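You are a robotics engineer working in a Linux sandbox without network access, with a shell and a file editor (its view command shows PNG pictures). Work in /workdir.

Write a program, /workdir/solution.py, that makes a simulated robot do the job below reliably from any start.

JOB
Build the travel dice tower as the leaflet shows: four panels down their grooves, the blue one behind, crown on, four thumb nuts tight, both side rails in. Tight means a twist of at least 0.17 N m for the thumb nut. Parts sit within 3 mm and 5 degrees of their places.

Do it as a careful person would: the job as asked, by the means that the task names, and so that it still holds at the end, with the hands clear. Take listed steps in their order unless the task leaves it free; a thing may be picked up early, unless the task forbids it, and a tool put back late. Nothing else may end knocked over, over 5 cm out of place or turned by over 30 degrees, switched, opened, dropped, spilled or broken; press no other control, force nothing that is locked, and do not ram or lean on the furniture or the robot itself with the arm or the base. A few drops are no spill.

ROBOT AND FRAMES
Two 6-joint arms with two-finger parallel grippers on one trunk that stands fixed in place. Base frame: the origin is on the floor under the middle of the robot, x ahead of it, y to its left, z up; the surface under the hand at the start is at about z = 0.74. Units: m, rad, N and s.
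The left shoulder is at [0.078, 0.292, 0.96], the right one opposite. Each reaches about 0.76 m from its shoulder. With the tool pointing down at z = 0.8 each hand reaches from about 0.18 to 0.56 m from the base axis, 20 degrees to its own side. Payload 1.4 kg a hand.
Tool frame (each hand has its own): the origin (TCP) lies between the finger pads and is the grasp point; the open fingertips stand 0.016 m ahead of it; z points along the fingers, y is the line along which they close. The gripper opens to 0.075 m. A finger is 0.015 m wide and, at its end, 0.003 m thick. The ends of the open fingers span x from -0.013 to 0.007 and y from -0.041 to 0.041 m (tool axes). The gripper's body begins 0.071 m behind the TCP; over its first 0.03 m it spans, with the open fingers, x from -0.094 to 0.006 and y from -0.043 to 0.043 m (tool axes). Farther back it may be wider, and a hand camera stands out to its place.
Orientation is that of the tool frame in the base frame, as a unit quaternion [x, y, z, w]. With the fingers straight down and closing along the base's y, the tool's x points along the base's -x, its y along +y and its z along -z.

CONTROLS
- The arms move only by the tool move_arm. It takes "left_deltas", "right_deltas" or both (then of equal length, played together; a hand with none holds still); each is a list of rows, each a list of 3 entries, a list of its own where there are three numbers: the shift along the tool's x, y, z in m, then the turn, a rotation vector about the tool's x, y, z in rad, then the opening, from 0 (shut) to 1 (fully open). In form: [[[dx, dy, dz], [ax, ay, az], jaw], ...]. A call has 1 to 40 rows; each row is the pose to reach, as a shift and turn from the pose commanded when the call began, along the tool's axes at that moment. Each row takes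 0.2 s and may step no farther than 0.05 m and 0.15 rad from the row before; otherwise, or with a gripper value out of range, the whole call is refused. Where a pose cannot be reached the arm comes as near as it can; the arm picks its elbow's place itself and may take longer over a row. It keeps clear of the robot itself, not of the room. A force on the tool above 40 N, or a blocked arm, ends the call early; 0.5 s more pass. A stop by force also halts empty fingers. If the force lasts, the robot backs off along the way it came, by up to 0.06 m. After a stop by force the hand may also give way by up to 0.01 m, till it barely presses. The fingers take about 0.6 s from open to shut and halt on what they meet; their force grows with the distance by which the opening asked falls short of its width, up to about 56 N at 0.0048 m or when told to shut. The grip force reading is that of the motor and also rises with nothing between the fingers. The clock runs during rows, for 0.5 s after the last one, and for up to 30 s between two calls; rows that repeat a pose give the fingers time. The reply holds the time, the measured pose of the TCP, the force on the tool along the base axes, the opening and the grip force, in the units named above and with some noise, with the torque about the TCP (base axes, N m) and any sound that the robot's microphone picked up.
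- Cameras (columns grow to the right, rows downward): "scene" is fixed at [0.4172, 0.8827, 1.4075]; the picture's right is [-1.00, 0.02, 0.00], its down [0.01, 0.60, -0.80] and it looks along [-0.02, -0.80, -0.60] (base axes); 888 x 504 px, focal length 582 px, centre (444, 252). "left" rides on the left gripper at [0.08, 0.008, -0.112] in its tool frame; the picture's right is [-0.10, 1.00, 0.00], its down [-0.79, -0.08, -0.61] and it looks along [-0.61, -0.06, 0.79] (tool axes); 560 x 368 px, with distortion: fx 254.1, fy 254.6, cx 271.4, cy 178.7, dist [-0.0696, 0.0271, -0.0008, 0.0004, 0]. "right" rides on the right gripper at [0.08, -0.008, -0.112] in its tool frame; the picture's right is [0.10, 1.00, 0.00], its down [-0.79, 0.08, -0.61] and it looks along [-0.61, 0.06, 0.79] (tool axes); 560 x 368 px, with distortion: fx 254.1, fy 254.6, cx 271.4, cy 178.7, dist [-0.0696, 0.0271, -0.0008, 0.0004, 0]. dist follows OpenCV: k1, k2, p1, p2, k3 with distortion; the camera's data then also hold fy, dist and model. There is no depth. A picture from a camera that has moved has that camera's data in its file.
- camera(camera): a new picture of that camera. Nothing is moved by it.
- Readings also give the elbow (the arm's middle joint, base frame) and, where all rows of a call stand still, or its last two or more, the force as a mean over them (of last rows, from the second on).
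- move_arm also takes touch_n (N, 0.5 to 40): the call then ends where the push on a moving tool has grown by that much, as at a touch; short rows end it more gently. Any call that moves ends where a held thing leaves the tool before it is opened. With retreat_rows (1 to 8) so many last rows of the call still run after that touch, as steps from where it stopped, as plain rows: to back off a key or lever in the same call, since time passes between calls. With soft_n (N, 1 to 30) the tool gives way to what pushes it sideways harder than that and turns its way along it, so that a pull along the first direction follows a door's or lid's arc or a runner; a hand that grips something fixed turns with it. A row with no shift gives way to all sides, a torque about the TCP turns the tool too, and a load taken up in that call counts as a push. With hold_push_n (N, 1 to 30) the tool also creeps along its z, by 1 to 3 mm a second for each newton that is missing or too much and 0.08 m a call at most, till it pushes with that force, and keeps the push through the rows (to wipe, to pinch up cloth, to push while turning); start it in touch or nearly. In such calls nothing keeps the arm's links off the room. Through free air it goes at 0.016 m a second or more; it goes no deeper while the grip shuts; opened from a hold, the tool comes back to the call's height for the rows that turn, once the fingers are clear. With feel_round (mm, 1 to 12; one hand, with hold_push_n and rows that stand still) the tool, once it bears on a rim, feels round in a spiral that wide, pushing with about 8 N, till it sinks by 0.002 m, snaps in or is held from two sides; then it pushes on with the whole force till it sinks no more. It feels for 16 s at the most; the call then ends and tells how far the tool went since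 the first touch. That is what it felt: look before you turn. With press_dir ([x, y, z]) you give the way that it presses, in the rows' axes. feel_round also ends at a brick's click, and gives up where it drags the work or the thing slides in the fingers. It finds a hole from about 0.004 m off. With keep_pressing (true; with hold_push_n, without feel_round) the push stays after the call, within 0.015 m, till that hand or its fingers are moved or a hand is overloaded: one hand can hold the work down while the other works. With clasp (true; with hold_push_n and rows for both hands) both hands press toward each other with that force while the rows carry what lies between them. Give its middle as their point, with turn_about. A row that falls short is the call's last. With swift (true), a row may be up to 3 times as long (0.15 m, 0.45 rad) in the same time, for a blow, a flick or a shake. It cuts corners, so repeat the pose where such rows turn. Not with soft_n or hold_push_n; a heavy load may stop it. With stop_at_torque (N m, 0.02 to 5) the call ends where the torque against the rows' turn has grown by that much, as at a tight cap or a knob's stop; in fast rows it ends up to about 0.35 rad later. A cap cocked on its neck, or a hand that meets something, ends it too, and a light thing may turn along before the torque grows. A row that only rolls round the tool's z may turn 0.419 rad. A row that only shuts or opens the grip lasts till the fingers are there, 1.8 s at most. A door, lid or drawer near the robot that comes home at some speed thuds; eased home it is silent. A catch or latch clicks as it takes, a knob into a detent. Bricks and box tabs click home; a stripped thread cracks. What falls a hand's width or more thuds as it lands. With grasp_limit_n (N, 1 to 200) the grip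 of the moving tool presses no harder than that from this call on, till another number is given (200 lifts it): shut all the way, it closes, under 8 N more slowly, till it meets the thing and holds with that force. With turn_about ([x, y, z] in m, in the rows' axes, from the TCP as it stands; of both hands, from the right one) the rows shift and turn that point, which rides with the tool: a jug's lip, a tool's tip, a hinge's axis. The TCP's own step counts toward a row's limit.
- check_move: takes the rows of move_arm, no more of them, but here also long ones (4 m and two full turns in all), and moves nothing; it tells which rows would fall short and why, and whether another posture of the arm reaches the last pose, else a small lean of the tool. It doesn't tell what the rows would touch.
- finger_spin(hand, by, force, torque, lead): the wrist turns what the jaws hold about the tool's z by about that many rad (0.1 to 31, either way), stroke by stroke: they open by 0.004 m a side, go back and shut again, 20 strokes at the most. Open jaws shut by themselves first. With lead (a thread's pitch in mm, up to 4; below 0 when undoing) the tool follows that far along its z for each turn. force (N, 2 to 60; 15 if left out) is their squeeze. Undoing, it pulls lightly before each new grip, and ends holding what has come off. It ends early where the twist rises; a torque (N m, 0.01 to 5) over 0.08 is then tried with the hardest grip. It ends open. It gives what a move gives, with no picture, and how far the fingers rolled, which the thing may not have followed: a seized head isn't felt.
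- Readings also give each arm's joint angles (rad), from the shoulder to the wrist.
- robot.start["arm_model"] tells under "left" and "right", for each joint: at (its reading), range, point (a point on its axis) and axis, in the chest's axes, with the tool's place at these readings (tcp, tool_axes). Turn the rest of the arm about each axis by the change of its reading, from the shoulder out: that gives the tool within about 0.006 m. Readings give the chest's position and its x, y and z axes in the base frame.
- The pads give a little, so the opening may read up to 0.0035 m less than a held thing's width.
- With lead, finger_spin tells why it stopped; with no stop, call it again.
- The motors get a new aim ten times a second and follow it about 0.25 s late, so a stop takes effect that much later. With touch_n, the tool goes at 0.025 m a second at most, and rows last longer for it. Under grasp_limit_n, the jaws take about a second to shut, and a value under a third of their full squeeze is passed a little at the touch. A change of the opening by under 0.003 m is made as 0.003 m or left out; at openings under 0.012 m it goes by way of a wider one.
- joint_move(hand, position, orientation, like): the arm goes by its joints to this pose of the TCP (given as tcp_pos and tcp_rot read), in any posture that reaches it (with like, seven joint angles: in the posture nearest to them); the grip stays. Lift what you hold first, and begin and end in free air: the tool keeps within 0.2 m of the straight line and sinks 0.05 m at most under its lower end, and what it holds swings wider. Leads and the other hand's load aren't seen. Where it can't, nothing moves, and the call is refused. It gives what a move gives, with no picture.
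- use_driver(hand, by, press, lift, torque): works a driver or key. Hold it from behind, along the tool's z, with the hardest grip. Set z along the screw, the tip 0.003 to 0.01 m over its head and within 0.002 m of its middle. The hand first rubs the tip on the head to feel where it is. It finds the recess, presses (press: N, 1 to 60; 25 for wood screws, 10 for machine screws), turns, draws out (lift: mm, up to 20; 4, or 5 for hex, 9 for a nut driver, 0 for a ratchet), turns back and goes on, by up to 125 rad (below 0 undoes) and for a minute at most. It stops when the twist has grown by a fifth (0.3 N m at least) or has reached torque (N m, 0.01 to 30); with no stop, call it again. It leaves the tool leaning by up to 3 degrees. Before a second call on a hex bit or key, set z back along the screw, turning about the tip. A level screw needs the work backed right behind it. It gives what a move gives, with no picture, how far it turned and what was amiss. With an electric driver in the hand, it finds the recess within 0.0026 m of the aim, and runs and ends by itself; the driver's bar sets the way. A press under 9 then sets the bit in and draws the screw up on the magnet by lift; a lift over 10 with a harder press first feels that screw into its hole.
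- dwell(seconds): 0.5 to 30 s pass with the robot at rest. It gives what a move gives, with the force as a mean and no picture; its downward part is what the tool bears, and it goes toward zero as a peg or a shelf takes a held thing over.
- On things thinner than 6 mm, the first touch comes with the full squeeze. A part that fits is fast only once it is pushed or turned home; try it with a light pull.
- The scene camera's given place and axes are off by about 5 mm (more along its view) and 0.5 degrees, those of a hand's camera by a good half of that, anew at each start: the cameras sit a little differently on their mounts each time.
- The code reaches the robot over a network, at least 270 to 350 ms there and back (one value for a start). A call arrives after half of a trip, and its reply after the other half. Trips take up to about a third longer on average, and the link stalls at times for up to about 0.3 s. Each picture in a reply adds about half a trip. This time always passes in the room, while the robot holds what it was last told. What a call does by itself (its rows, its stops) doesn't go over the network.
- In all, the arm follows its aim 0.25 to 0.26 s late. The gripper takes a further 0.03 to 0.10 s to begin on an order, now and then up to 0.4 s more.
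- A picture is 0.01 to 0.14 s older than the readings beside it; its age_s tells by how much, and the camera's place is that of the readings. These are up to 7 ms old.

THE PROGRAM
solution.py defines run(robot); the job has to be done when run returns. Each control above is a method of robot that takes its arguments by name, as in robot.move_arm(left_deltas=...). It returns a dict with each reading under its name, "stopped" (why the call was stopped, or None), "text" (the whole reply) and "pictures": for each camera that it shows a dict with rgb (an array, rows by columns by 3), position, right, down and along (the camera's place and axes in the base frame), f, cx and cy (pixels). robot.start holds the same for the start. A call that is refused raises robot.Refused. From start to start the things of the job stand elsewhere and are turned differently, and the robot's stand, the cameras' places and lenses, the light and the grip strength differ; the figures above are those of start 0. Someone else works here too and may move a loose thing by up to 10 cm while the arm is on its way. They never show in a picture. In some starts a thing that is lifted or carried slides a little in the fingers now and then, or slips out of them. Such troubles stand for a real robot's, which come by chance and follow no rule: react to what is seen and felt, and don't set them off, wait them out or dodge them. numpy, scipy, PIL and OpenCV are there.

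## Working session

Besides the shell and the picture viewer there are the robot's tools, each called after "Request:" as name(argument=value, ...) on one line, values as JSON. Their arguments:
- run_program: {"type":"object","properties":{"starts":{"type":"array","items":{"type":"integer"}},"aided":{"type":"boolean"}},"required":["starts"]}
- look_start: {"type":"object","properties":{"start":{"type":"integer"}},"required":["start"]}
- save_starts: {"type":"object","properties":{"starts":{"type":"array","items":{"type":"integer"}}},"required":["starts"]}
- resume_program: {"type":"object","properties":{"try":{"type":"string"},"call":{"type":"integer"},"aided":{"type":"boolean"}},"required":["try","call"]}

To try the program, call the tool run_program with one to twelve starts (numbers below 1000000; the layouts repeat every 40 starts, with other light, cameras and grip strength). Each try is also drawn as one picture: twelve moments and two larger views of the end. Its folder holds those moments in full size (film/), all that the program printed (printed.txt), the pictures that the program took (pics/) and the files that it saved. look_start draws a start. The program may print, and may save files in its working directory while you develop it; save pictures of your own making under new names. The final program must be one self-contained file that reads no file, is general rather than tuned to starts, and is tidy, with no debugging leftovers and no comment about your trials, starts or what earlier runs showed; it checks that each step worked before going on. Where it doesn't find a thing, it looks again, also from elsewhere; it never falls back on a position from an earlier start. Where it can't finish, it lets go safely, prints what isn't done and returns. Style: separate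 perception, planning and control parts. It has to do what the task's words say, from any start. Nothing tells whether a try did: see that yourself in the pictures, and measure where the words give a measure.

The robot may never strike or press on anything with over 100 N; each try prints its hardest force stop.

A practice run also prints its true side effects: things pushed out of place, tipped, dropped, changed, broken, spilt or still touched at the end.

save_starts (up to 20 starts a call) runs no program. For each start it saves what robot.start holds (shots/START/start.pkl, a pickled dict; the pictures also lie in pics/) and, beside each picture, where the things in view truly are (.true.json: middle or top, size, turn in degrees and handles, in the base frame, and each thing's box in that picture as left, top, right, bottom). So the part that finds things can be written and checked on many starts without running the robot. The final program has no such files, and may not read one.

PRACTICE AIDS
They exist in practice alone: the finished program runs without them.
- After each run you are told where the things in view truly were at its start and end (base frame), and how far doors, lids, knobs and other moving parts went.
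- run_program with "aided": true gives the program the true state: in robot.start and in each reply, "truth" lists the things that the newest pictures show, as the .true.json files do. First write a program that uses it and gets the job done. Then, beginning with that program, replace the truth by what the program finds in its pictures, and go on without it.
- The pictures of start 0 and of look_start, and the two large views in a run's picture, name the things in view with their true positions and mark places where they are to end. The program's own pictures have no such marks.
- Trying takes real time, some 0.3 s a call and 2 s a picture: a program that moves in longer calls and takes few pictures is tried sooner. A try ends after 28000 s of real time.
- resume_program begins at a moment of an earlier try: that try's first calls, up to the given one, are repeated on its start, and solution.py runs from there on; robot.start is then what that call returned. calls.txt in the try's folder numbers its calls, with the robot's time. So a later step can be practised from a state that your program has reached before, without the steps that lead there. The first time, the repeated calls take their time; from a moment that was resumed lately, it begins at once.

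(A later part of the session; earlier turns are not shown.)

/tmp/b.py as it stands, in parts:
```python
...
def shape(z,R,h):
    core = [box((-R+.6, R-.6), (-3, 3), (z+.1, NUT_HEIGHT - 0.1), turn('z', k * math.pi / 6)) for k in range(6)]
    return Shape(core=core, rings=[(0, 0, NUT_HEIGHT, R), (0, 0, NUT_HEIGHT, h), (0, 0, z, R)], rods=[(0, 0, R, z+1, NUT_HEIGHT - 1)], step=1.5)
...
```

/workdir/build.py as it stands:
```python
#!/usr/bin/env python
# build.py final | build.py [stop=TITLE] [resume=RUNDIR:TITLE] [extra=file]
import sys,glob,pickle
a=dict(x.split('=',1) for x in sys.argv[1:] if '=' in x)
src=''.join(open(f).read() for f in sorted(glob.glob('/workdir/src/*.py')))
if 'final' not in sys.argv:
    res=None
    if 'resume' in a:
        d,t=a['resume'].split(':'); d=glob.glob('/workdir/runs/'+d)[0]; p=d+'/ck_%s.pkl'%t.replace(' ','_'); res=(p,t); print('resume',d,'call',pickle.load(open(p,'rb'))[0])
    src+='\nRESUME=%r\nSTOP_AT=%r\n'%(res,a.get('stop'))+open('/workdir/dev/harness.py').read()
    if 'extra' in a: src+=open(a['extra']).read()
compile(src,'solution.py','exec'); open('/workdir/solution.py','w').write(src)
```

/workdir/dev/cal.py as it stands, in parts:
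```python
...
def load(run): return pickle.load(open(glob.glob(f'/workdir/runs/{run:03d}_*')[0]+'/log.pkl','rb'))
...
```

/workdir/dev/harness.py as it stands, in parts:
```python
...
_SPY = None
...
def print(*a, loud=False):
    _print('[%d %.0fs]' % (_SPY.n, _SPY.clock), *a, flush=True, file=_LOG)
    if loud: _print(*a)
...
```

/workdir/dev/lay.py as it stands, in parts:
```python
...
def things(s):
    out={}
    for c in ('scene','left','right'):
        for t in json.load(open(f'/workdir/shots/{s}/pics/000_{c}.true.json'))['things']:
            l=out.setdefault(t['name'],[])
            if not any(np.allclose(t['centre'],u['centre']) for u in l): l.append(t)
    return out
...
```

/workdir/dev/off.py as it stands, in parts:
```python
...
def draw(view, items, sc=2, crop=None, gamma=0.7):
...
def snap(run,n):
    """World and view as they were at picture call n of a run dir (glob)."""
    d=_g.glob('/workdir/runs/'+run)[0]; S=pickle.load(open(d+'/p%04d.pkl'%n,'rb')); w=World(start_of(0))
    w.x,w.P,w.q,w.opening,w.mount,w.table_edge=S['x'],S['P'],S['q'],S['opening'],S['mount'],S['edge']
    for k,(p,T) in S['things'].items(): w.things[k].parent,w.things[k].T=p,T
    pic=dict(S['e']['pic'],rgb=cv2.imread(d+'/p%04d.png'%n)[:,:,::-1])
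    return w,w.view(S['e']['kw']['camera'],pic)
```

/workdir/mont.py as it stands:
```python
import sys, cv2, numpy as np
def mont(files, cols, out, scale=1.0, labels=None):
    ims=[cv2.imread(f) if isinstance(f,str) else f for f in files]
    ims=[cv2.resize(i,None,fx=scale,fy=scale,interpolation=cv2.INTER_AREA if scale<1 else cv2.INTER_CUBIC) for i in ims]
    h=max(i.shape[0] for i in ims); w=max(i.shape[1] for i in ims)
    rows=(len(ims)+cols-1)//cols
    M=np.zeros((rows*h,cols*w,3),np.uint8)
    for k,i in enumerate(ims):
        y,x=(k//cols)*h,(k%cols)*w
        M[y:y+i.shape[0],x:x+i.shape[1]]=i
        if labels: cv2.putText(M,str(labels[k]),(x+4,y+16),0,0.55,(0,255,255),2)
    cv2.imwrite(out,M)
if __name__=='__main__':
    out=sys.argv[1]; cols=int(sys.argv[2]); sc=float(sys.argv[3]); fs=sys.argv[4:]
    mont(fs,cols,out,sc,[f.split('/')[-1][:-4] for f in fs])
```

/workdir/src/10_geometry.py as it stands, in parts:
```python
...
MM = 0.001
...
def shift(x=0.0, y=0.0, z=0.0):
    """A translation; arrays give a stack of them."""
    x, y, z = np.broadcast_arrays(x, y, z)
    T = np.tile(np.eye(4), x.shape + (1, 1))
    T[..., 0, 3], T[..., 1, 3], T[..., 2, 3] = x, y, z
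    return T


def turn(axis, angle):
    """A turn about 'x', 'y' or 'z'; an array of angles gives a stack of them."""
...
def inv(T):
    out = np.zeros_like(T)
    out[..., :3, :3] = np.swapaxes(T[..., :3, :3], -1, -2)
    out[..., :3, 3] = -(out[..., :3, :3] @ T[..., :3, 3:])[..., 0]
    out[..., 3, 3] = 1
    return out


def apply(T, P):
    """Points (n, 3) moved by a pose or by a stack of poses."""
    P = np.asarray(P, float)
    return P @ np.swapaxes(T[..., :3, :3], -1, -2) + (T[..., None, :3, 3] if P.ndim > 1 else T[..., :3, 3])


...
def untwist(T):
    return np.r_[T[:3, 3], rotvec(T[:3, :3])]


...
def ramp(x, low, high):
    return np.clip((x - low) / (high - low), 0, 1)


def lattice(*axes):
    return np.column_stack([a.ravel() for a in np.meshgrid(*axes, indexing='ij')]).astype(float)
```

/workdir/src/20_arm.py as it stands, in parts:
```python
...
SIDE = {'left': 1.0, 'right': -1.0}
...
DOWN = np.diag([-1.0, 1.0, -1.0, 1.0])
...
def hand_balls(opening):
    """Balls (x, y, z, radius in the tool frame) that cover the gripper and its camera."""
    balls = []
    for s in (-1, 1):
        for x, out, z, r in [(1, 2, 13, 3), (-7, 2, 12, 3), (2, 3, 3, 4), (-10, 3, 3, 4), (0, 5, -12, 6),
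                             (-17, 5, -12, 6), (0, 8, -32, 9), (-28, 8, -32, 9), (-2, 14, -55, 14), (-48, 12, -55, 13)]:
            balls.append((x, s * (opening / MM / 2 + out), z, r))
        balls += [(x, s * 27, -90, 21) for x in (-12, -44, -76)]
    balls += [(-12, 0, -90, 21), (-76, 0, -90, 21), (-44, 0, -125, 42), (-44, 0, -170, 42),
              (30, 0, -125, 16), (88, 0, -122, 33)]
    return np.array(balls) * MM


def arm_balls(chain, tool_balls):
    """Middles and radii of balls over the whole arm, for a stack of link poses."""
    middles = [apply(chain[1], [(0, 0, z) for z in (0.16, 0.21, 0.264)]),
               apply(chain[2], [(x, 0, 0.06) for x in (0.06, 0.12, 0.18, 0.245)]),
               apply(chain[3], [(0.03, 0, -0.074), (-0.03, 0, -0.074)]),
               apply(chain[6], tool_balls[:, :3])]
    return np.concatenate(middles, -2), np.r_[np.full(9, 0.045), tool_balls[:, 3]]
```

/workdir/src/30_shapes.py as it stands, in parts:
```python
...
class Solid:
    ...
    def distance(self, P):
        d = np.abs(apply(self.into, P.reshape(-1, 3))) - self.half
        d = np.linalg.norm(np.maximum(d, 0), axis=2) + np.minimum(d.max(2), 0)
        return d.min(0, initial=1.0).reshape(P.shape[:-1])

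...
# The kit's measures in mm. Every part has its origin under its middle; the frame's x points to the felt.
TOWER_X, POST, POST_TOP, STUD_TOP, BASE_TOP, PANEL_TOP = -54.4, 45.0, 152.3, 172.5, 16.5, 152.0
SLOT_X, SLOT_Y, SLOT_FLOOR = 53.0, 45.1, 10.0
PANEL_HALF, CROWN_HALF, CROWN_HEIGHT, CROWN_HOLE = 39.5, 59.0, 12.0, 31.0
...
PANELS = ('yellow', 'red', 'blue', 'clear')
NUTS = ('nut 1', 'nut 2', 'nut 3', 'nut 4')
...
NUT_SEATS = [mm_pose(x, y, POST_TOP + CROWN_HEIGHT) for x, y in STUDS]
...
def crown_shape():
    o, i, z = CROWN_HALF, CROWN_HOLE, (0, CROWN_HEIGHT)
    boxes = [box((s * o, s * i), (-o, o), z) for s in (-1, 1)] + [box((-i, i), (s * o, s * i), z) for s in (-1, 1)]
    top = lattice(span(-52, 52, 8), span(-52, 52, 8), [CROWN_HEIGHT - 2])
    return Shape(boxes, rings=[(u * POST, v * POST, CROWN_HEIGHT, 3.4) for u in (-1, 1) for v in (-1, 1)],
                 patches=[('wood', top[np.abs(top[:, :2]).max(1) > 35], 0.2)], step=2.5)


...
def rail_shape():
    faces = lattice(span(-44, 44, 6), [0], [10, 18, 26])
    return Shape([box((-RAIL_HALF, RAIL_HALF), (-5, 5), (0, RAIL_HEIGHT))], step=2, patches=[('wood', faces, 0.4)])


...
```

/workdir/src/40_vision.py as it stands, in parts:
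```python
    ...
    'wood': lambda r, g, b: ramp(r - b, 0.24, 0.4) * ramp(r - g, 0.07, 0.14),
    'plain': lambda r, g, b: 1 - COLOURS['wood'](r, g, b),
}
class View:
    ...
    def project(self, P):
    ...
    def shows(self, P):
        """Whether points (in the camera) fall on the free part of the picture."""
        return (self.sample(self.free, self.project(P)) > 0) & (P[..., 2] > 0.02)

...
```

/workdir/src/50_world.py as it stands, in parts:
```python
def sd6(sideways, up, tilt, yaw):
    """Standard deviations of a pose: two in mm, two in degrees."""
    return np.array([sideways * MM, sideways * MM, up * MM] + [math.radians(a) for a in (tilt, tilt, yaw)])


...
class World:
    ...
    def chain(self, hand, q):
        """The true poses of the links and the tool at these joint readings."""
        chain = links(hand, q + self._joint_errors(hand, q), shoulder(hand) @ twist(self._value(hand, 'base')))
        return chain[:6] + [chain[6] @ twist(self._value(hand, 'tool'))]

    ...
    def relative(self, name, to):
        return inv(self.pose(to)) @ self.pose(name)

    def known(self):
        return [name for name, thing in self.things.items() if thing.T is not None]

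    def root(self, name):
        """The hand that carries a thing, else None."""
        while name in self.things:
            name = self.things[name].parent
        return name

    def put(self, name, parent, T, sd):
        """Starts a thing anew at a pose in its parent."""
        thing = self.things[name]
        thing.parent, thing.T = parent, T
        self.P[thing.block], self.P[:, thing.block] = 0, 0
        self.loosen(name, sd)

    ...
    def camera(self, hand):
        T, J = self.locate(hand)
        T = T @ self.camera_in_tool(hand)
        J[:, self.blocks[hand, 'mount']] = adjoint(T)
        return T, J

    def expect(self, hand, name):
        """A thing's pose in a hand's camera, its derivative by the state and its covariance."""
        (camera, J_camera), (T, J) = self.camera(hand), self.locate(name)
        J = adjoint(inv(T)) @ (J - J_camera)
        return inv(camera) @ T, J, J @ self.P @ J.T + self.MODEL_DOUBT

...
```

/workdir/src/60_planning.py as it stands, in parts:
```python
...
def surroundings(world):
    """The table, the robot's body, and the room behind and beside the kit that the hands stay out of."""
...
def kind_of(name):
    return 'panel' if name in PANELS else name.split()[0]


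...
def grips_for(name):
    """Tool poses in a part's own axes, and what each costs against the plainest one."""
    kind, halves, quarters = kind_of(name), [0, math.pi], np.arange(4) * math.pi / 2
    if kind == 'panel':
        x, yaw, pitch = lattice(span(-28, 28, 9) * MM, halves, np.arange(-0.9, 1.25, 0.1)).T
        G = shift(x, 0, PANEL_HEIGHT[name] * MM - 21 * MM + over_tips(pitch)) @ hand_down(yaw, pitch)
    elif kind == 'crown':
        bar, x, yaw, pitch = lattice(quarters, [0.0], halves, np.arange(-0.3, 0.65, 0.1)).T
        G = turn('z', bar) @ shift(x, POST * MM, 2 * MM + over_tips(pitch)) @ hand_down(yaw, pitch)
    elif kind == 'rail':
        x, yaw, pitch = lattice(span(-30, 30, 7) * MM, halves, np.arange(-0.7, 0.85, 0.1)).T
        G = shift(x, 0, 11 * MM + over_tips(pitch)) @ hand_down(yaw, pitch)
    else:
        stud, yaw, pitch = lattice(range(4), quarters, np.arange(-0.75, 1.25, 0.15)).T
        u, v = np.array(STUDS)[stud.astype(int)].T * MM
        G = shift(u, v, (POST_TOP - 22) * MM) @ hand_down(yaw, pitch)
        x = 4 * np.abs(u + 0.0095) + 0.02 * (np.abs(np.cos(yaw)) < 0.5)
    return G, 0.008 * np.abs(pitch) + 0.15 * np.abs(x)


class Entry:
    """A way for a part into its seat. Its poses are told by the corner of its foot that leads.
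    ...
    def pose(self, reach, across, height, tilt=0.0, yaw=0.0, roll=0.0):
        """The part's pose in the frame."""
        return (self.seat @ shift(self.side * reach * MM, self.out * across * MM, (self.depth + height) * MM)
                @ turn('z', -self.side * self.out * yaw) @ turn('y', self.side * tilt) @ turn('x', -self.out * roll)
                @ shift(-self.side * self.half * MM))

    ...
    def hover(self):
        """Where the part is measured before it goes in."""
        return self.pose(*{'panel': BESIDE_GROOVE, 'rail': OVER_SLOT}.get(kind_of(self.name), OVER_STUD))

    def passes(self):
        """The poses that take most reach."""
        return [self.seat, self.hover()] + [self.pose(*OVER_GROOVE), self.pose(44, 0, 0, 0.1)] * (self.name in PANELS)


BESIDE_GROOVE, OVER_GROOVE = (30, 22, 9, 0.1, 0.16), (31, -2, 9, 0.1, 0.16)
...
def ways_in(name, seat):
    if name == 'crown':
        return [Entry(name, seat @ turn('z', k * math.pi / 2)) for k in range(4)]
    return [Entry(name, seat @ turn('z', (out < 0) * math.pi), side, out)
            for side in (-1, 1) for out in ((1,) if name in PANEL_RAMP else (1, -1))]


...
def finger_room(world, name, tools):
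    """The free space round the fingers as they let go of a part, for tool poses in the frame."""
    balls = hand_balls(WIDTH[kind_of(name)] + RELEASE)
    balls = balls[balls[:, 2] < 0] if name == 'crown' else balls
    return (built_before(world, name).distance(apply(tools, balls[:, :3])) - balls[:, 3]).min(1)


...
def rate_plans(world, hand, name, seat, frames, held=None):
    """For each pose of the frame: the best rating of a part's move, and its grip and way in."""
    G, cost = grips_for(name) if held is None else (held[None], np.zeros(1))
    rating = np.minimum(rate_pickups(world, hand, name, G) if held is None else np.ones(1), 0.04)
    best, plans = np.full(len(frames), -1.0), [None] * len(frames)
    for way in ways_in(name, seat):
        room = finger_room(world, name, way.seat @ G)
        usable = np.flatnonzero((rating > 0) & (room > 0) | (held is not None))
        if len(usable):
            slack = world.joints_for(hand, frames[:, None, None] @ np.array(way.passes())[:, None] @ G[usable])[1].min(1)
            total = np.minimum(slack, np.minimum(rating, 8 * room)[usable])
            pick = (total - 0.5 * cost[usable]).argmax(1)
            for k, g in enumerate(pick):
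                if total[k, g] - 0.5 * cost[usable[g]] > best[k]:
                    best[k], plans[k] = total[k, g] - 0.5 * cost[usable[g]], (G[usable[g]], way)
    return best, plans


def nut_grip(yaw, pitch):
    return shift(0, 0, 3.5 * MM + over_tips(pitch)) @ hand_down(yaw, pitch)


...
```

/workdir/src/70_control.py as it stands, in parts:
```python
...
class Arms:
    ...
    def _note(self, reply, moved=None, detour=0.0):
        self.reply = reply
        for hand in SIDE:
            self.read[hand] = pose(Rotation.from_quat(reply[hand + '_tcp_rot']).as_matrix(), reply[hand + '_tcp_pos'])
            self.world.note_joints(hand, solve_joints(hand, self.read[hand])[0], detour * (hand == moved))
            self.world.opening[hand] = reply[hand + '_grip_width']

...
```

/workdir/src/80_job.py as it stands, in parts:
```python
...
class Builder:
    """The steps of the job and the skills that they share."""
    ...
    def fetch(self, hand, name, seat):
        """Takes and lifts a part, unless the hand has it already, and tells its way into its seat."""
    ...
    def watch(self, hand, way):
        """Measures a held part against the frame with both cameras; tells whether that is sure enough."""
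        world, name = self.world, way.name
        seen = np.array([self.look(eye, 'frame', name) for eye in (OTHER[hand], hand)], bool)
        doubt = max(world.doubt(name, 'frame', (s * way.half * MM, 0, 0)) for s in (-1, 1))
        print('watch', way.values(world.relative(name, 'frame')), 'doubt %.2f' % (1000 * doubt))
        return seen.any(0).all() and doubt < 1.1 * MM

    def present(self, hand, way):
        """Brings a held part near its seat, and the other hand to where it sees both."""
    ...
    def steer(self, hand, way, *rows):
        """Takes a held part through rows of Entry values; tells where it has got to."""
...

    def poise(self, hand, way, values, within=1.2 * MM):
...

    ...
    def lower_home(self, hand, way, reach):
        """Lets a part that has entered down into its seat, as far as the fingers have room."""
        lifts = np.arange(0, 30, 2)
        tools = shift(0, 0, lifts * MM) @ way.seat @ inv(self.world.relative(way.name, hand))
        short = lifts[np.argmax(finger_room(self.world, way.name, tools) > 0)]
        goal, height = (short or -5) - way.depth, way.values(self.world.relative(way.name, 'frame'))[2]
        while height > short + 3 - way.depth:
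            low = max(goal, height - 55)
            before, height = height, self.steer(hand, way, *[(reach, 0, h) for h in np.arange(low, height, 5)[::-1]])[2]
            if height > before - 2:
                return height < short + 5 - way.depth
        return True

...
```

```bash
cd /workdir; echo "##### 11"; sed -n '/fit the crown/,$p' runs/013_start11/log.txt | cut -c1-200; echo "##### 33"; sed -n '/fit the blue/,$p' runs/013_start33/log.txt | grep -v ' see ' | cut -c1-200 | head -30;  echo "##### 0"; sed -n '/fit the crown/,$p' runs/013_start0/log.txt | cut -c1-200 | head; echo "##### 12"; sed -n '/fit the crown/,$p' runs/013_start12/log.txt | cut -c1-200 | head -42
```

```text
##### 11
[151 349s] ===== fit the crown
[153 353s]   see r crown True (0.64 n403 c0.6 s3) moved 0.2 0.1 0.2s
[157 361s] gripped crown 0.0272 [0.0003 0.0006 0.0012 0.0029 0.0024 0.003 ]
[159 363s]   see r crown True (0.74 n325 c0.7 s0) moved 0.9 0.2 0.2s
[163 378s]   see l frame True (0.75 n219 c1.0 s4) moved 0.0 0.0 0.3s
[163 378s]   see l crown True (0.80 n292 c1.0 s8) moved 2.2 0.3 0.2s
[164 378s]   see r frame True (0.72 n630 c1.0 s8) moved 0.2 0.0 0.4s
[164 378s]   see r crown True (0.81 n326 c1.0 s2) moved 0.0 0.1 0.0s
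[164 378s] watch [ 3.7599  2.0125  6.2945 -0.0059  0.0025  0.0068] doubt 0.27
[167 385s]   see l frame True (0.77 n177 c1.0 s1) moved 0.0 0.0 0.3s
[167 385s]   see l crown True (0.77 n290 c1.0 s1) moved 0.3 0.1 0.2s
[168 385s]   see r frame True (0.72 n628 c1.0 s6) moved 0.1 0.0 0.4s
[168 385s]   see r crown True (0.81 n326 c1.0 s1) moved 0.0 0.0 0.0s
[168 385s] watch [ 0.6526  0.03    2.2798 -0.0019  0.002   0.0049] doubt 0.23
[172 397s] steer [ 0.  -0.  -7.9  0.  -0. ] -> [ 0.2602 -0.0486 -5.3469  0.0078  0.0053 -0.0007] [0.4, 0.8, -0.3]
[173 399s] steer [  0.    0.  -25.2] -> [  0.5858   0.7345 -18.6902   0.0098   0.007   -0.0044] [0.4, 0.1, 3.3]
[176 402s]   see l frame True (0.81 n109 c1.0 s3) moved 0.0 0.0 0.3s
[176 402s]   see l crown True (0.74 n319 c1.0 s2) moved 0.7 0.1 0.2s
[177 402s]   see r frame True (0.79 n557 c1.0 s8) moved 0.2 0.0 0.4s
[177 402s]   see r crown True (0.90 n386 c1.0 s2) moved 0.2 0.1 0.0s
[177 402s] seated [ 0.0001  0.0001 -0.0007 -0.0021 -0.0013 -0.0015]
[177 402s] ===== fit the rail 1
[179 409s]   see r rail 1 True (0.82 n151 c1.0 s7) moved 0.6 0.0 0.2s
[184 418s] gripped rail 1 0.009 [ 0.0008 -0.0011  0.0007 -0.0033  0.0042 -0.0035]
[186 420s]   see r rail 1 True (0.84 n84 c0.9 s8) moved 1.9 1.1 0.2s
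[189 431s]   see l frame True (0.78 n175 c1.0 s3) moved 0.1 0.0 0.3s
[190 431s]   see r frame True (0.80 n509 c1.0 s17) moved 0.4 0.0 0.3s
[190 431s]   see r rail 1 True (0.84 n84 c1.0 s11) moved 0.4 0.5 0.0s
[190 431s] watch [42.9507  1.1161 31.2738  0.0594 -0.0223 -0.0011] doubt 0.71
[192 435s]   see l frame True (0.63 n185 c1.0 s20) moved 0.1 0.0 0.3s
[193 435s]   see r frame True (0.64 n432 c1.0 s63) moved 3.9 0.1 0.3s
[193 435s]   see r rail 1 True (0.78 n81 c1.0 s4) moved 0.2 0.2 0.0s
[193 435s] watch [54.733   3.9654 22.8492  0.0046  0.0145 -0.0211] doubt 0.65
[197 446s] fit the rail 1: the right hand does not get to its place
[200 453s]   see l frame True (0.53 n466 c0.6 s38) moved 1.8 0.1 0.4s
[200 453s]   see l rail 1 True (0.56 n30 c0.8 s3) moved 1.5 0.3 0.1s
[201 453s]   see r frame True (0.70 n499 c1.0 s42) moved 2.8 0.7 0.3s
[201 453s]   see r rail 1 True (0.86 n85 c1.0 s5) moved 0.1 0.1 0.0s
[201 453s] watch [40.9177 -2.4868 25.9456  0.0839  0.0121  0.0201] doubt 0.56
[203 456s]   see l frame True (0.70 n339 c1.0 s18) moved 1.3 0.1 0.4s
[204 456s]   see r frame True (0.78 n432 c1.0 s28) moved 0.8 0.3 0.3s
[204 456s]   see r rail 1 True (0.80 n76 c1.0 s2) moved 0.1 0.1 0.0s
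[204 456s] watch [47.7059  2.7165 12.1273  0.0464  0.0065 -0.0084] doubt 0.49
[208 468s] steer [46.   -0.   -5.8   0.06] -> [46.6879 -0.9021 -3.979   0.0498 -0.0052  0.0047] [-0.5, -1.0, 2.9]
[209 472s] steer [ 48   0 -10] -> [52.0835 -0.4155 -3.6632 -0.0238 -0.0095  0.0097] [-1.2, -1.1, 5.3]
[212 475s]   see l frame True (0.74 n439 c1.0 s6) moved 0.1 0.0 0.1s
[212 475s]   see l rail 1 True (0.57 n35 c1.0 s1) moved 0.2 0.0 0.0s
[213 475s]   see r frame True (0.79 n570 c1.0 s32) moved 0.7 0.3 0.4s
[213 475s]   see r rail 1 True (0.63 n104 c0.5 s7) moved 0.6 0.3 0.1s
[213 475s] seated [-0.0004 -0.      0.0003 -0.0052 -0.001  -0.0002]
[213 475s] ===== fit the rail 2
[215 479s]   see r rail 2 False (0.40 n156 c0.1 s3) (0.40 n156 c0.1 s2) moved 0.0 0.0 0.4s
[215 479s] fit the rail 2: the rail 2 is not where it was
[217 482s]   see r rail 2 False (0.41 n154 c0.2 s1) (0.42 n155 c0.2 s1) moved 0.0 0.0 0.3s
[217 482s] fit the rail 2: the rail 2 is not where it was
[219 484s]   see r rail 2 False (0.40 n154 c0.2 s1) (0.41 n154 c0.2 s3) moved 0.0 0.0 0.4s
[219 484s] fit the rail 2: the rail 2 is not where it was
[221 486s]   see r rail 2 False (0.44 n153 c0.2 s2) (0.44 n154 c0.2 s3) moved 0.0 0.0 0.4s
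[221 486s] fit the rail 2: the rail 2 is not where it was
[221 486s] NOT DONE fit the rail 2
##### 33
[103 277s] ===== fit the blue
[110 295s] gripped blue 0.0041 [ 0.0005 -0.0003  0.0005 -0.0019  0.0007  0.0056]
[116 311s] watch [38.0524 26.5418 10.4938  0.0776  0.1538 -0.0121] doubt 1.70
[119 319s] watch [38.5179 26.6041 10.2033  0.076   0.1565 -0.0132] doubt 0.77
[122 323s] watch [29.9733 -1.694   7.1195  0.1046  0.1646  0.0147] doubt 0.62
[127 336s] steer [38.5  -2.   -4.    0.1   0.16] -> [37.655  -0.3485 -3.0843  0.0958  0.1537 -0.0052] [-1.2, -1.3, -1.9]
[128 340s] steer [43.5   0.   -4.    0.1   0.08] -> [40.2709 -0.3055 -3.7281  0.1052  0.0748 -0.0041] [-3.2, -0.9, -3.3]
[129 345s] steer [ 40.   0. -16.   0.   0.] -> [ 39.7939  -0.1464 -15.1857   0.0023  -0.0046  -0.0009] [0.6, 0.0, 0.5]
[130 348s] steer [ 39.5      0.     -70.1857] -> [ 39.1376   0.6023 -67.0061   0.0036  -0.0039  -0.0049] [-0.6, -0.3, 1.6]
[131 352s] steer [  39.5       0.     -122.0061] -> [  38.2579    0.539  -118.264     0.0022   -0.0044   -0.0036] [-0.6, 0.9, 2.6]
[132 354s] steer [  39.5    0.  -139.3] -> [  34.6817    0.6882 -120.9946    0.0273   -0.0026   -0.0069] [0.2, 3.4, 8.9]
[133 355s] steer [  39.5    0.  -139.3] -> [  34.4992    0.8956 -120.9746    0.0286   -0.0057   -0.0063] [-1.6, 3.0, 7.9]
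[134 362s] fit the blue: the blue did not go in
[137 365s] watch [31.1121 21.3454  8.3044  0.0921  0.1545  0.0052] doubt 0.63
[140 369s] watch [32.8812  2.7975  8.435   0.0965  0.1646 -0.0015] doubt 0.60
[144 380s] steer [38.5  -2.   -4.    0.1   0.16] -> [32.9269 -0.9271 -3.5417  0.112   0.1547 -0.0035] [0.8, -0.9, 0.7]
[145 384s] steer [43.5   0.   -4.    0.1   0.08] -> [37.5929  0.1328 -4.979   0.1124  0.0779 -0.0058] [-0.8, -1.1, -1.3]
[146 389s] steer [ 40.   0. -16.   0.   0.] -> [ 37.0034   0.5647 -14.448    0.0181  -0.0054  -0.004 ] [-0.2, 0.5, -0.1]
[147 392s] steer [ 39.5     0.    -69.448] -> [ 36.4457   0.2516 -68.9092   0.0127  -0.0027  -0.0032] [0.2, 0.5, 0.7]
[148 395s] steer [  39.5       0.     -123.9092] -> [  35.7295    0.2127 -118.7425    0.014    -0.0031   -0.0018] [-0.5, 0.1, 4.0]
[149 397s] steer [  39.5    0.  -139.3] -> [  33.6115    0.6751 -121.5003    0.0346   -0.0029   -0.0042] [-1.6, 3.5, 9.1]
[150 399s] steer [  39.5    0.  -139.3] -> [  33.4793    0.7824 -121.5485    0.0357   -0.0012   -0.0051] [-2.3, 3.8, 9.2]
[151 406s] fit the blue: the blue did not go in
[154 408s] watch [31.4412 23.235   6.7972  0.0968  0.1585  0.0025] doubt 0.61
[157 412s] watch [32.7681  1.0206  8.95    0.097   0.1659  0.0019] doubt 0.59
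[160 421s] steer [38.5  -2.   -4.    0.1   0.16] -> [35.0012 -0.3426 -3.356   0.1098  0.1528 -0.0026] [-1.4, -0.4, -0.3]
[161 425s] steer [43.5   0.   -4.    0.1   0.08] -> [37.3856  0.8467 -3.5959  0.113   0.0704 -0.0006] [-3.5, -0.7, -0.8]
[162 429s] steer [43.5   0.   -4.    0.1   0.08] -> [37.2193 -0.9167 -3.0305  0.1155  0.0751  0.0041] [-1.5, -0.5, -0.1]
[163 433s] steer [43.5   0.   -4.    0.1   0.08] -> [37.5311  1.6854 -3.4913  0.1172  0.0679 -0.0053] [-1.4, -2.3, -0.1]
[164 438s] steer [ 40.   0. -16.   0.   0.] -> [ 35.1825   0.4373 -14.252    0.0161  -0.0131  -0.0012] [-0.6, -0.7, -0.7]
##### 0
[157 377s] ===== fit the crown
[159 384s]   see r crown False (0.45 n313 c0.1 s8) (0.44 n313 c0.1 s8) moved 0.0 0.0 0.5s
[159 384s] fit the crown: the crown is not where it was
[161 386s]   see r crown False (0.44 n312 c0.1 s5) (0.44 n312 c0.1 s5) moved 0.0 0.0 0.4s
[161 386s] fit the crown: the crown is not where it was
[163 388s]   see r crown False (0.45 n311 c0.1 s5) (0.45 n311 c0.1 s5) moved 0.0 0.0 0.5s
[163 388s] fit the crown: the crown is not where it was
[165 391s]   see r crown False (0.45 n312 c0.1 s7) (0.46 n312 c0.1 s7) moved 0.0 0.0 0.4s
[165 391s] fit the crown: the crown is not where it was
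[165 391s] NOT DONE fit the crown
##### 12
[159 387s] ===== fit the crown
[161 393s]   see r crown True (0.66 n301 c0.6 s9) moved 0.3 0.1 0.2s
[166 403s] gripped crown 0.0272 [ 0.     -0.0011  0.0012  0.0037  0.0008 -0.0026]
[168 405s]   see r crown True (0.67 n323 c0.7 s1) moved 0.9 0.3 0.2s
[172 421s]   see l frame True (0.66 n191 c1.0 s7) moved 0.1 0.0 0.3s
[172 421s]   see l crown True (0.73 n264 c1.0 s3) moved 1.8 0.2 0.2s
[173 421s]   see r frame True (0.67 n547 c0.9 s2) moved 0.0 0.0 0.4s
[173 421s]   see r crown True (0.69 n323 c1.0 s11) moved 0.2 0.2 0.0s
[173 421s] watch [ 0.6185 -0.9505  9.8362 -0.0137 -0.0025  0.0113] doubt 0.25
[176 428s]   see l frame True (0.70 n177 c1.0 s2) moved 0.0 0.0 0.0s
[176 428s]   see l crown True (0.70 n286 c1.0 s1) moved 0.3 0.1 0.2s
[177 428s]   see r frame True (0.66 n523 c0.9 s2) moved 0.0 0.0 0.4s
[177 428s]   see r crown True (0.71 n323 c1.0 s3) moved 0.0 0.1 0.0s
[177 428s] watch [-0.6762  0.2409  4.5367 -0.0003  0.0057 -0.0031] doubt 0.22
[179 436s] steer [ 0.  -0.  -7.9  0.  -0. ] -> [ 0.2936 -0.6157 -7.2247  0.0037  0.0026 -0.0014] [-2.4, -2.3, -0.7]
[180 438s] steer [  0.    0.  -25.2] -> [  0.1687   1.1856 -19.4483   0.0097   0.0041  -0.0055] [2.0, 1.6, 3.2]
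[183 442s]   see l frame True (0.63 n84 c1.0 s1) moved 0.0 0.0 0.2s
[183 442s]   see l crown True (0.73 n312 c1.0 s4) moved 0.7 0.4 0.2s
[184 442s]   see r frame True (0.70 n411 c1.0 s2) moved 0.0 0.0 0.3s
[184 442s]   see r crown True (0.80 n383 c1.0 s4) moved 0.6 0.1 0.2s
[184 442s] seated [-0.0006  0.0005  0.0002  0.0015 -0.0043 -0.0022]
[184 442s] ===== fit the rail 1
[186 449s]   see r rail 1 False (0.45 n121 c0.1 s2) (0.43 n121 c0.1 s3) moved 0.0 0.0 0.3s
[186 449s] fit the rail 1: the rail 1 is not where it was
[188 452s]   see r rail 1 False (0.44 n121 c0.1 s3) (0.43 n119 c0.1 s4) moved 0.0 0.0 0.3s
[188 452s] fit the rail 1: the rail 1 is not where it was
[190 454s]   see r rail 1 False (0.42 n121 c0.1 s2) (0.42 n121 c0.1 s3) moved 0.0 0.0 0.3s
[190 454s] fit the rail 1: the rail 1 is not where it was
[192 457s]   see r rail 1 False (0.39 n120 c0.1 s2) (0.42 n112 c0.1 s3) moved 0.0 0.0 0.4s
[192 457s] fit the rail 1: the rail 1 is not where it was
[192 457s] NOT DONE fit the rail 1
```

```bash
cd /workdir; cat > /tmp/a.py <<'E'
exec(open('/workdir/dev/off.py').read())
ims=[]
for r,n in [('013_start0',159),('013_start12',186),('013_start11',215),('013_start11',192),('013_start11',193),('013_start11',200)]:
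    w,v=snap(r,n); ims.append(draw(v,[],1)); print(v.white)
    if n in (159,186,215):
        name={159:'crown',186:'rail 1',215:'rail 2'}[n]; C=w.expect('right',name)[0]; P=w.things[name].shape.patches[0][1]
        uv=v.project(apply(C,P)); ok=v.shows(apply(C,P)); lg=np.log(cv2.GaussianBlur(v.rgb,(0,0),0.8)+0.02)-v.white
        x=lg[np.rint(uv[ok,1]).astype(int),np.rint(uv[ok,0]).astype(int)]; print(np.median(x,0), np.median(x[:,0]-x[:,2]), np.median(x[:,0]-x[:,1]))
mont(ims,3,'/workdir/v/m.png',1.1,list(range(6)))
E
python /tmp/a.py
```

```text
[ 0.083  0.037 -0.12 ]
[-0.544 -0.698 -0.71 ] 0.171758 0.15027012
[ 0.083  0.035 -0.113]
[-0.567 -0.681 -0.667] 0.107159376 0.11780512
[ 0.061  0.028 -0.096]
[-0.421 -0.537 -0.509] 0.08568087 0.122105226
[ 0.041  0.013 -0.075]
[ 0.055  0.028 -0.087]
[ 0.009  0.004 -0.01 ]
```

View /workdir/v/m.png

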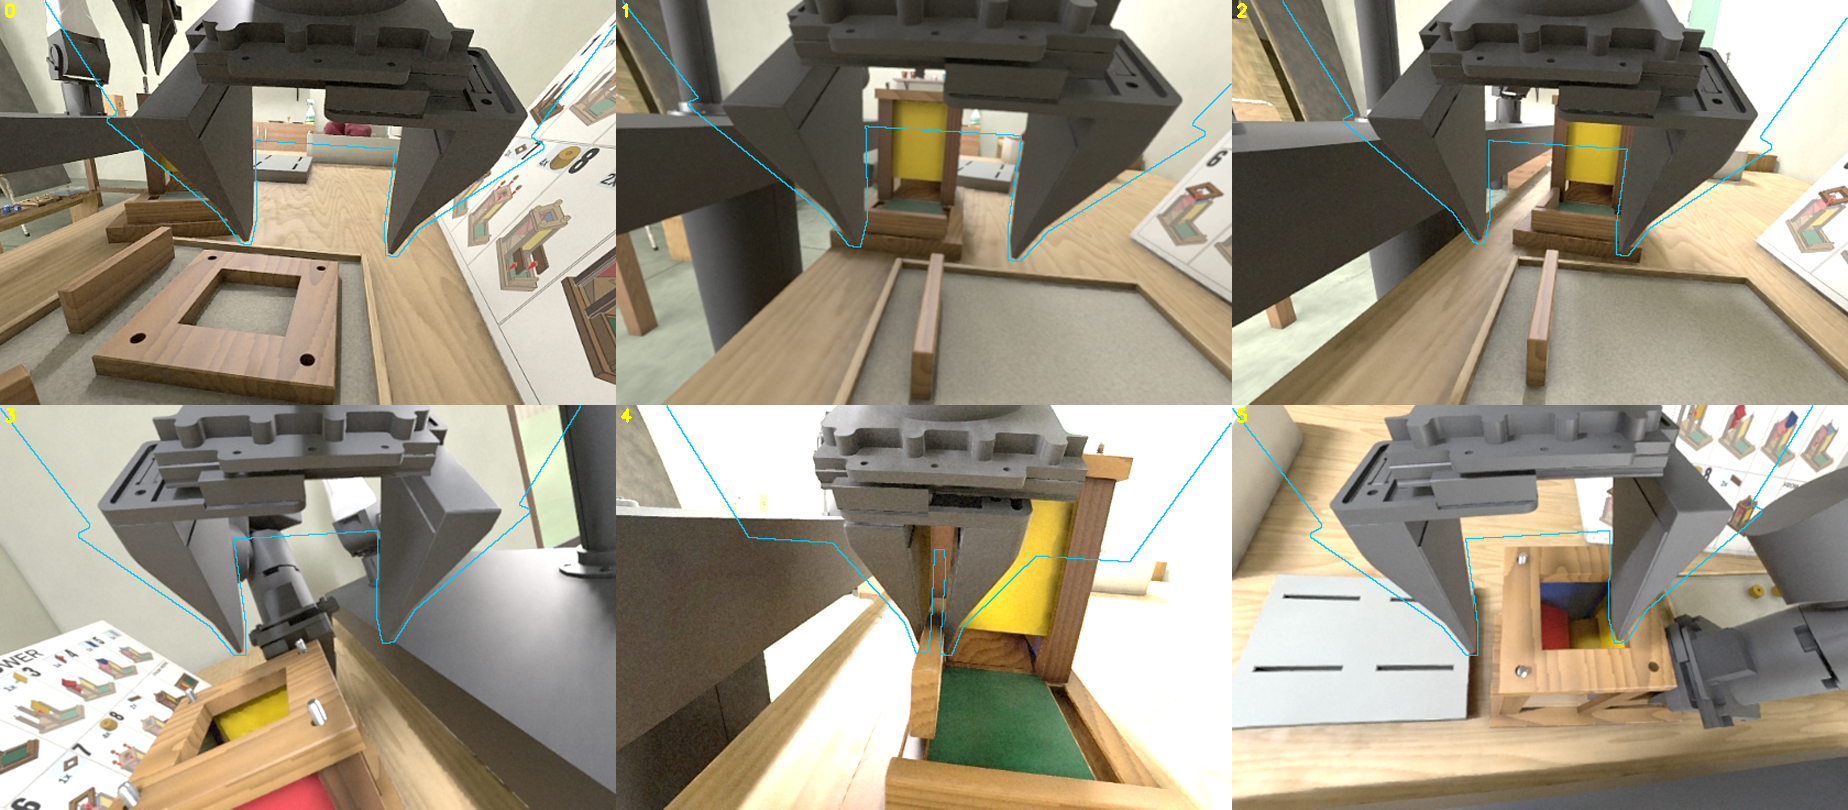

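View /workdir/runs/013_start33/film.png

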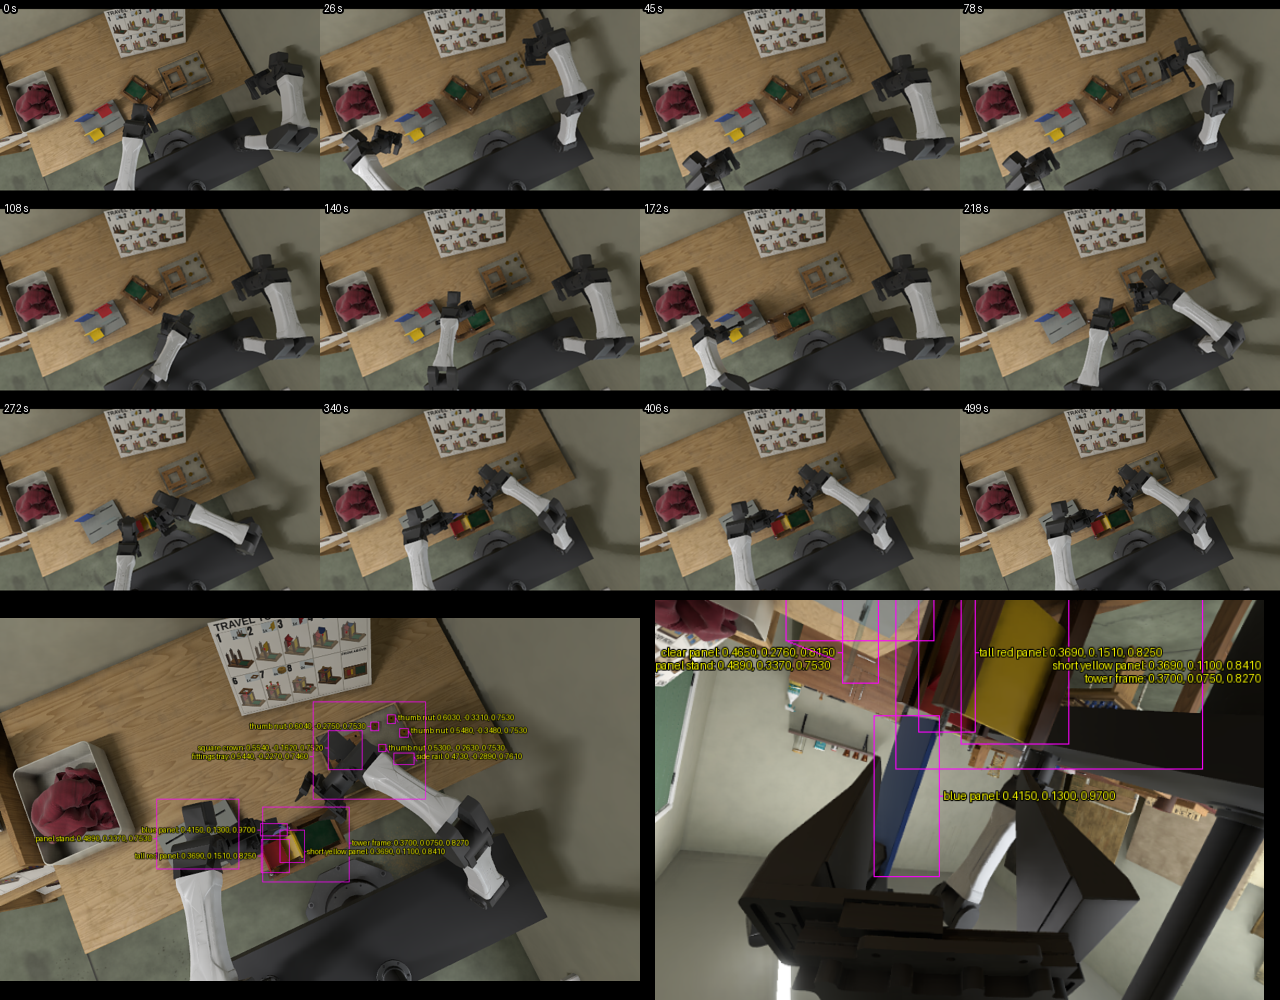

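```bash
cd /workdir; cat >> dev/off.py <<'E'
def at_call(run,pic,n):
    """World of picture call `pic` with the arms as read after call n."""
    w,v=snap(run,pic); d=_g.glob('/workdir/runs/'+run)[0]
    e=[e for e in pickle.load(open(d+'/calls.pkl','rb')) if e['n']==n][0]['r']
    for h in SIDE: w.q[h]=np.delete(e[h+'_joint angles'],2); w.opening[h]=e[h+'_grip_width']
    return w
def nearest(w,hand,but=()):
    B=hand_balls(w.opening[hand]); P,r=arm_balls(w.chain(hand,w.q[hand]),B); lab=['arm%d'%i for i in range(9)]+[str((b*1e3).round().astype(int)) for b in B]
    for n in w.known():
        if w.root(n)!=hand and n not in but:
            g=w.things[n].shape.distance(apply(inv(w.pose(n)),P))-r
            if g.min()<0.02: print('  ',n,'%.1f'%(g.min()*1e3),lab[g.argmin()])
    g=surroundings(w).distance(P)-r; print('   fixed %.1f'%(g.min()*1e3),lab[g.argmin()])
E
cat > /tmp/a.py <<'E'
exec(open('/workdir/dev/off.py').read())
w=at_call('013_start33',122,132); nearest(w,'left'); print(w.relative('left','frame'), inv(w.relative('blue','left')))
w=at_call('013_start11',190,191); nearest(w,'right'); print(w.relative('right','frame'))
w=at_call('013_start11',204,209); nearest(w,'right'); print(w.relative('right','frame'))
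E
python /tmp/a.py
```

```text
   frame 1.9 [ 1  4 13  3]
   yellow 9.5 [ 1  4 13  3]
   red 18.3 [-48  14 -55  13]
   fixed 52.7 arm0
[[ 0.857  0.005  0.515 -0.032]
 [ 0.005 -1.     0.002  0.044]
 [ 0.515  0.001 -0.857  0.161]
 [ 0.     0.     0.     1.   ]] [[-0.872 -0.004 -0.489 -0.022]
 [-0.006  1.     0.001  0.001]
 [ 0.489  0.004 -0.872  0.129]
 [ 0.     0.     0.     1.   ]]
   frame 17.1 [-76   0 -90  21]
   crown 11.1 [-76   0 -90  21]
   fixed 37.5 [-12  27 -90  21]
[[ 0.83   0.011 -0.558  0.041]
 [ 0.019 -1.     0.009 -0.038]
 [-0.558 -0.018 -0.83   0.069]
 [ 0.     0.     0.     1.   ]]
   frame 9.3 [ 1 -7 13  3]
   crown 15.3 [-76   0 -90  21]
   fixed 23.8 [-12  27 -90  21]
[[ 0.82  -0.021 -0.571  0.052]
 [-0.025 -1.     0.002 -0.047]
 [-0.571  0.013 -0.821  0.04 ]
 [ 0.     0.     0.     1.   ]]
```

```bash
cd /workdir; cat > /tmp/a.py <<'E'
exec(open('/workdir/dev/off.py').read())
# colour statistics: crown/rails vs tray floor vs table
for r in ['013_start0','013_start11','013_start12','013_start33']:
  d=_g.glob('/workdir/runs/'+r)[0]
  for f in sorted(_g.glob(d+'/p[0-9]*.png')):
    n=int(f[-8:-4]); w,v=snap(r,n)
    if v.hand!='right' or 'crown' not in w.known(): continue
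    lg=np.log(cv2.GaussianBlur(v.rgb,(0,0),0.8)+0.02)-v.white; out=[]
    cam=inv(w.camera('right')[0])
    for lab,P in [(k,apply(w.pose(k),w.things[k].shape.patches[0][1])) for k in ('crown','rail 1','rail 2','nut 1') if k in w.known() and w.things[k].parent is None]+[('floor',apply(w.pose('tray'),w.things['tray'].shape.patches[0][1]))]:
        Pc=apply(cam,P); ok=v.shows(Pc)
        if ok.mean()<0.5 or np.median(Pc[:,2])>0.35: continue
        uv=v.project(Pc[ok]); x=lg[np.rint(uv[:,1]).astype(int),np.rint(uv[:,0]).astype(int)]
        out.append('%s rg%.2f gb%.2f'%(lab,np.median(x[:,0]-x[:,1]),np.median(x[:,1]-x[:,2])))
    if out: print(r,n,' | '.join(out))
E
python /tmp/a.py
```

```text
013_start0 20 crown rg0.30 gb0.46 | nut 1 rg0.26 gb1.17 | floor rg0.04 gb0.12
013_start0 56 rail 1 rg0.31 gb0.51
013_start0 69 rail 1 rg0.30 gb0.49
013_start0 159 crown rg0.15 gb0.02 | rail 1 rg0.29 gb0.38 | floor rg0.06 gb-0.00
013_start0 161 crown rg0.15 gb0.01 | rail 1 rg0.29 gb0.41 | floor rg0.06 gb-0.00
013_start0 163 crown rg0.15 gb0.02 | rail 1 rg0.29 gb0.40 | floor rg0.06 gb-0.00
013_start0 165 crown rg0.15 gb0.01 | rail 1 rg0.30 gb0.44 | floor rg0.06 gb-0.01
013_start11 104 rail 2 rg0.29 gb0.43
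013_start11 107 rail 2 rg0.28 gb0.42
013_start11 121 rail 2 rg0.29 gb0.44
013_start11 132 rail 2 rg0.28 gb0.44
013_start11 153 crown rg0.23 gb0.21 | rail 2 rg0.30 gb0.53 | floor rg-0.00 gb0.01
013_start11 159 rail 2 rg0.26 gb0.39
013_start11 164 rail 2 rg0.30 gb0.49
013_start11 168 rail 2 rg0.31 gb0.51
013_start11 177 rail 2 rg0.31 gb0.50 | floor rg0.03 gb0.14
013_start11 179 rail 1 rg0.29 gb0.47 | nut 1 rg0.26 gb1.26 | floor rg0.01 gb0.03
013_start11 186 nut 1 rg0.27 gb1.23
013_start11 215 rail 2 rg0.12 gb-0.03
013_start11 217 rail 2 rg0.12 gb-0.03
013_start11 219 rail 2 rg0.12 gb-0.03
013_start11 221 rail 2 rg0.12 gb-0.03
013_start12 19 crown rg0.29 gb0.42 | rail 1 rg0.27 gb0.40 | floor rg0.02 gb0.08
013_start12 47 rail 1 rg0.30 gb0.50
013_start12 161 crown rg0.20 gb0.16 | rail 1 rg0.28 gb0.42 | floor rg-0.01 gb0.00
013_start12 168 rail 1 rg0.24 gb0.29
013_start12 173 rail 1 rg0.30 gb0.50 | nut 1 rg0.26 gb1.17 | floor rg0.03 gb0.11
013_start12 177 rail 1 rg0.30 gb0.49 | floor rg0.04 gb0.11
013_start12 184 rail 1 rg0.30 gb0.48 | nut 1 rg0.26 gb1.13 | floor rg0.05 gb0.13
013_start12 186 rail 1 rg0.12 gb-0.01
013_start12 188 rail 1 rg0.12 gb-0.01
013_start12 190 rail 1 rg0.12 gb-0.01
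013_start12 192 rail 1 rg0.12 gb-0.01
013_start33 22 crown rg0.28 gb0.32 | rail 1 rg0.30 gb0.41 | nut 1 rg0.27 gb0.98 | floor rg0.06 gb0.07
013_start33 24 crown rg0.16 gb0.02 | rail 1 rg0.26 gb0.32 | rail 2 rg0.25 gb0.29 | nut 1 rg0.23 gb0.82 | floor rg0.03 gb0.01
013_start33 26 crown rg0.26 gb0.22 | rail 1 rg0.28 gb0.34 | rail 2 rg0.25 gb0.19 | nut 1 rg0.25 gb1.20 | floor rg0.04 gb0.01
```

```bash
cd /workdir; python - <<'E'
from dev.ed import *
sub(40,"    'plain':","    'brown': lambda r, g, b: ramp(r - g, 0.06, 0.13),\n    'plain':")
sub(30,"patches=[('wood', top[","patches=[('brown', top[")
sub(30,"patches=[('wood', faces, 0.4)]","patches=[('brown', faces, 0.4)]")
sub(30,"45.0, 152.3, 172.5,","45.0, 152.5, 172.5,")
sub(30,"53.0, 45.1, 10.0","53.0, 45.1, 11.0")
sub(20,"""        balls += [(x, s * 27, -90, 21) for x in (-12, -44, -76)]
""","""        balls += [(x, s * 27, -90, 21) for x in (-12, -44, -76)] + [(-87, s * y, -78, 11) for y in (12, 36)]
""")
sub(60,"""    else:
        stud, yaw""","""    elif kind == 'nut':
        yaw, pitch = lattice(np.arange(12) * math.pi / 6, np.arange(0, 0.75, 0.1)).T
        G, x = nut_grip(yaw, pitch), 0.5 * pitch
    else:
        stud, yaw""")
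sub(60,"""        return [self.seat, self.hover()] + [self.pose(*OVER_GROOVE), self.pose(44, 0, 0, 0.1)] * (self.name in PANELS)
""","""        more = {'panel': [OVER_GROOVE, (44, 0, 0, 0.1)], 'rail': [(50, 0, -4, 0.06)]}.get(kind_of(self.name), [])
        return [self.seat, self.hover()] + [self.pose(*values) for values in more]
""")
sub(60,"The poses that take most reach.","The poses that take most reach and room.")
sub(60,"""    if name == 'crown':
        return [Entry(name, seat @ turn('z', k * math.pi / 2)) for k in range(4)]
""","""    if name == 'crown' or name in NUTS:
        count = 4 if name == 'crown' else 12
        return [Entry(name, seat @ turn('z', 2 * math.pi * k / count)) for k in range(count)]
""")
sub(60,"        room = finger_room(world, name, way.seat @ G)\n","        room = np.min([finger_room(world, name, T @ G) for T in way.passes()], 0) - MM\n")
sub(80,"finger_room(self.world, way.name, tools) > 0)]","finger_room(self.world, way.name, tools) > 2.5 * MM)]")
sub(80,"return height < short + 5 - way.depth","return height < (25 if way.name in PANELS else 5) - way.depth")
E
cat > dev/x_nut.py <<'E'
def _nut_test(self):
    world, arms, hand = self.world, self.arms, 'right'
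    name, seat = 'nut 1', NUT_SEATS[2]
    way = self.fetch(hand, name, seat)
    print('grip', inv(world.relative(name, hand)), loud=True)
    self.present(hand, way)
    self.poise(hand, way, (0, 0, 4))
    self.watch(hand, way)
    self.poise(hand, way, (0, 0, 3), 0.8 * MM)
    self.watch(hand, way)
    t = np.arange(1, 19); wide = 1.5 * np.minimum(1, np.minimum(t, 18 - t) / 4)
    at = self.steer(hand, way, *np.column_stack([wide * np.cos(t), wide * np.sin(t), 2 - 0.5 * t]))
    def tr():
        self.watch(hand, way)
        print('TRUTH', [(x['name'], x['centre'], x['yaw'], x['tilt'], x['foot_top_z']) for x in _SPY.truth if x['name'] in ('tower frame', 'thumb nut') and x['centre'][2] > 0.8], world.q[hand], loud=True)
    tr()
    for k in range(6):
        r = arms.robot.finger_spin(hand=hand, by=6.28 if k < 2 else 12.5, force=15, torque=0.25, lead=1)
        arms._note(r); print(r['text'][:700] if k == 0 else r['text'][:300], r['clock'], loud=True)
        print('tool', untwist(inv(way.seat) @ world.relative(hand, 'frame') @ DOWN))
        world.put(name, 'frame', way.seat @ shift(0, 0, 0.004), sd6(0.5, 4, 1, 1))
        tr()
_steps = Builder.steps
Builder.steps = lambda self: [(t, s) for t, s in _steps(self) if 'rail' not in t] + [('fit the rail 1', lambda: _nut_test(self))]
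Builder.insist = lambda self, t, s: s() or True
E
python build.py resume=013_start12:'fit the rail 1' extra=dev/x_nut.py
```

```text
resume /workdir/runs/013_start12 call 184
```

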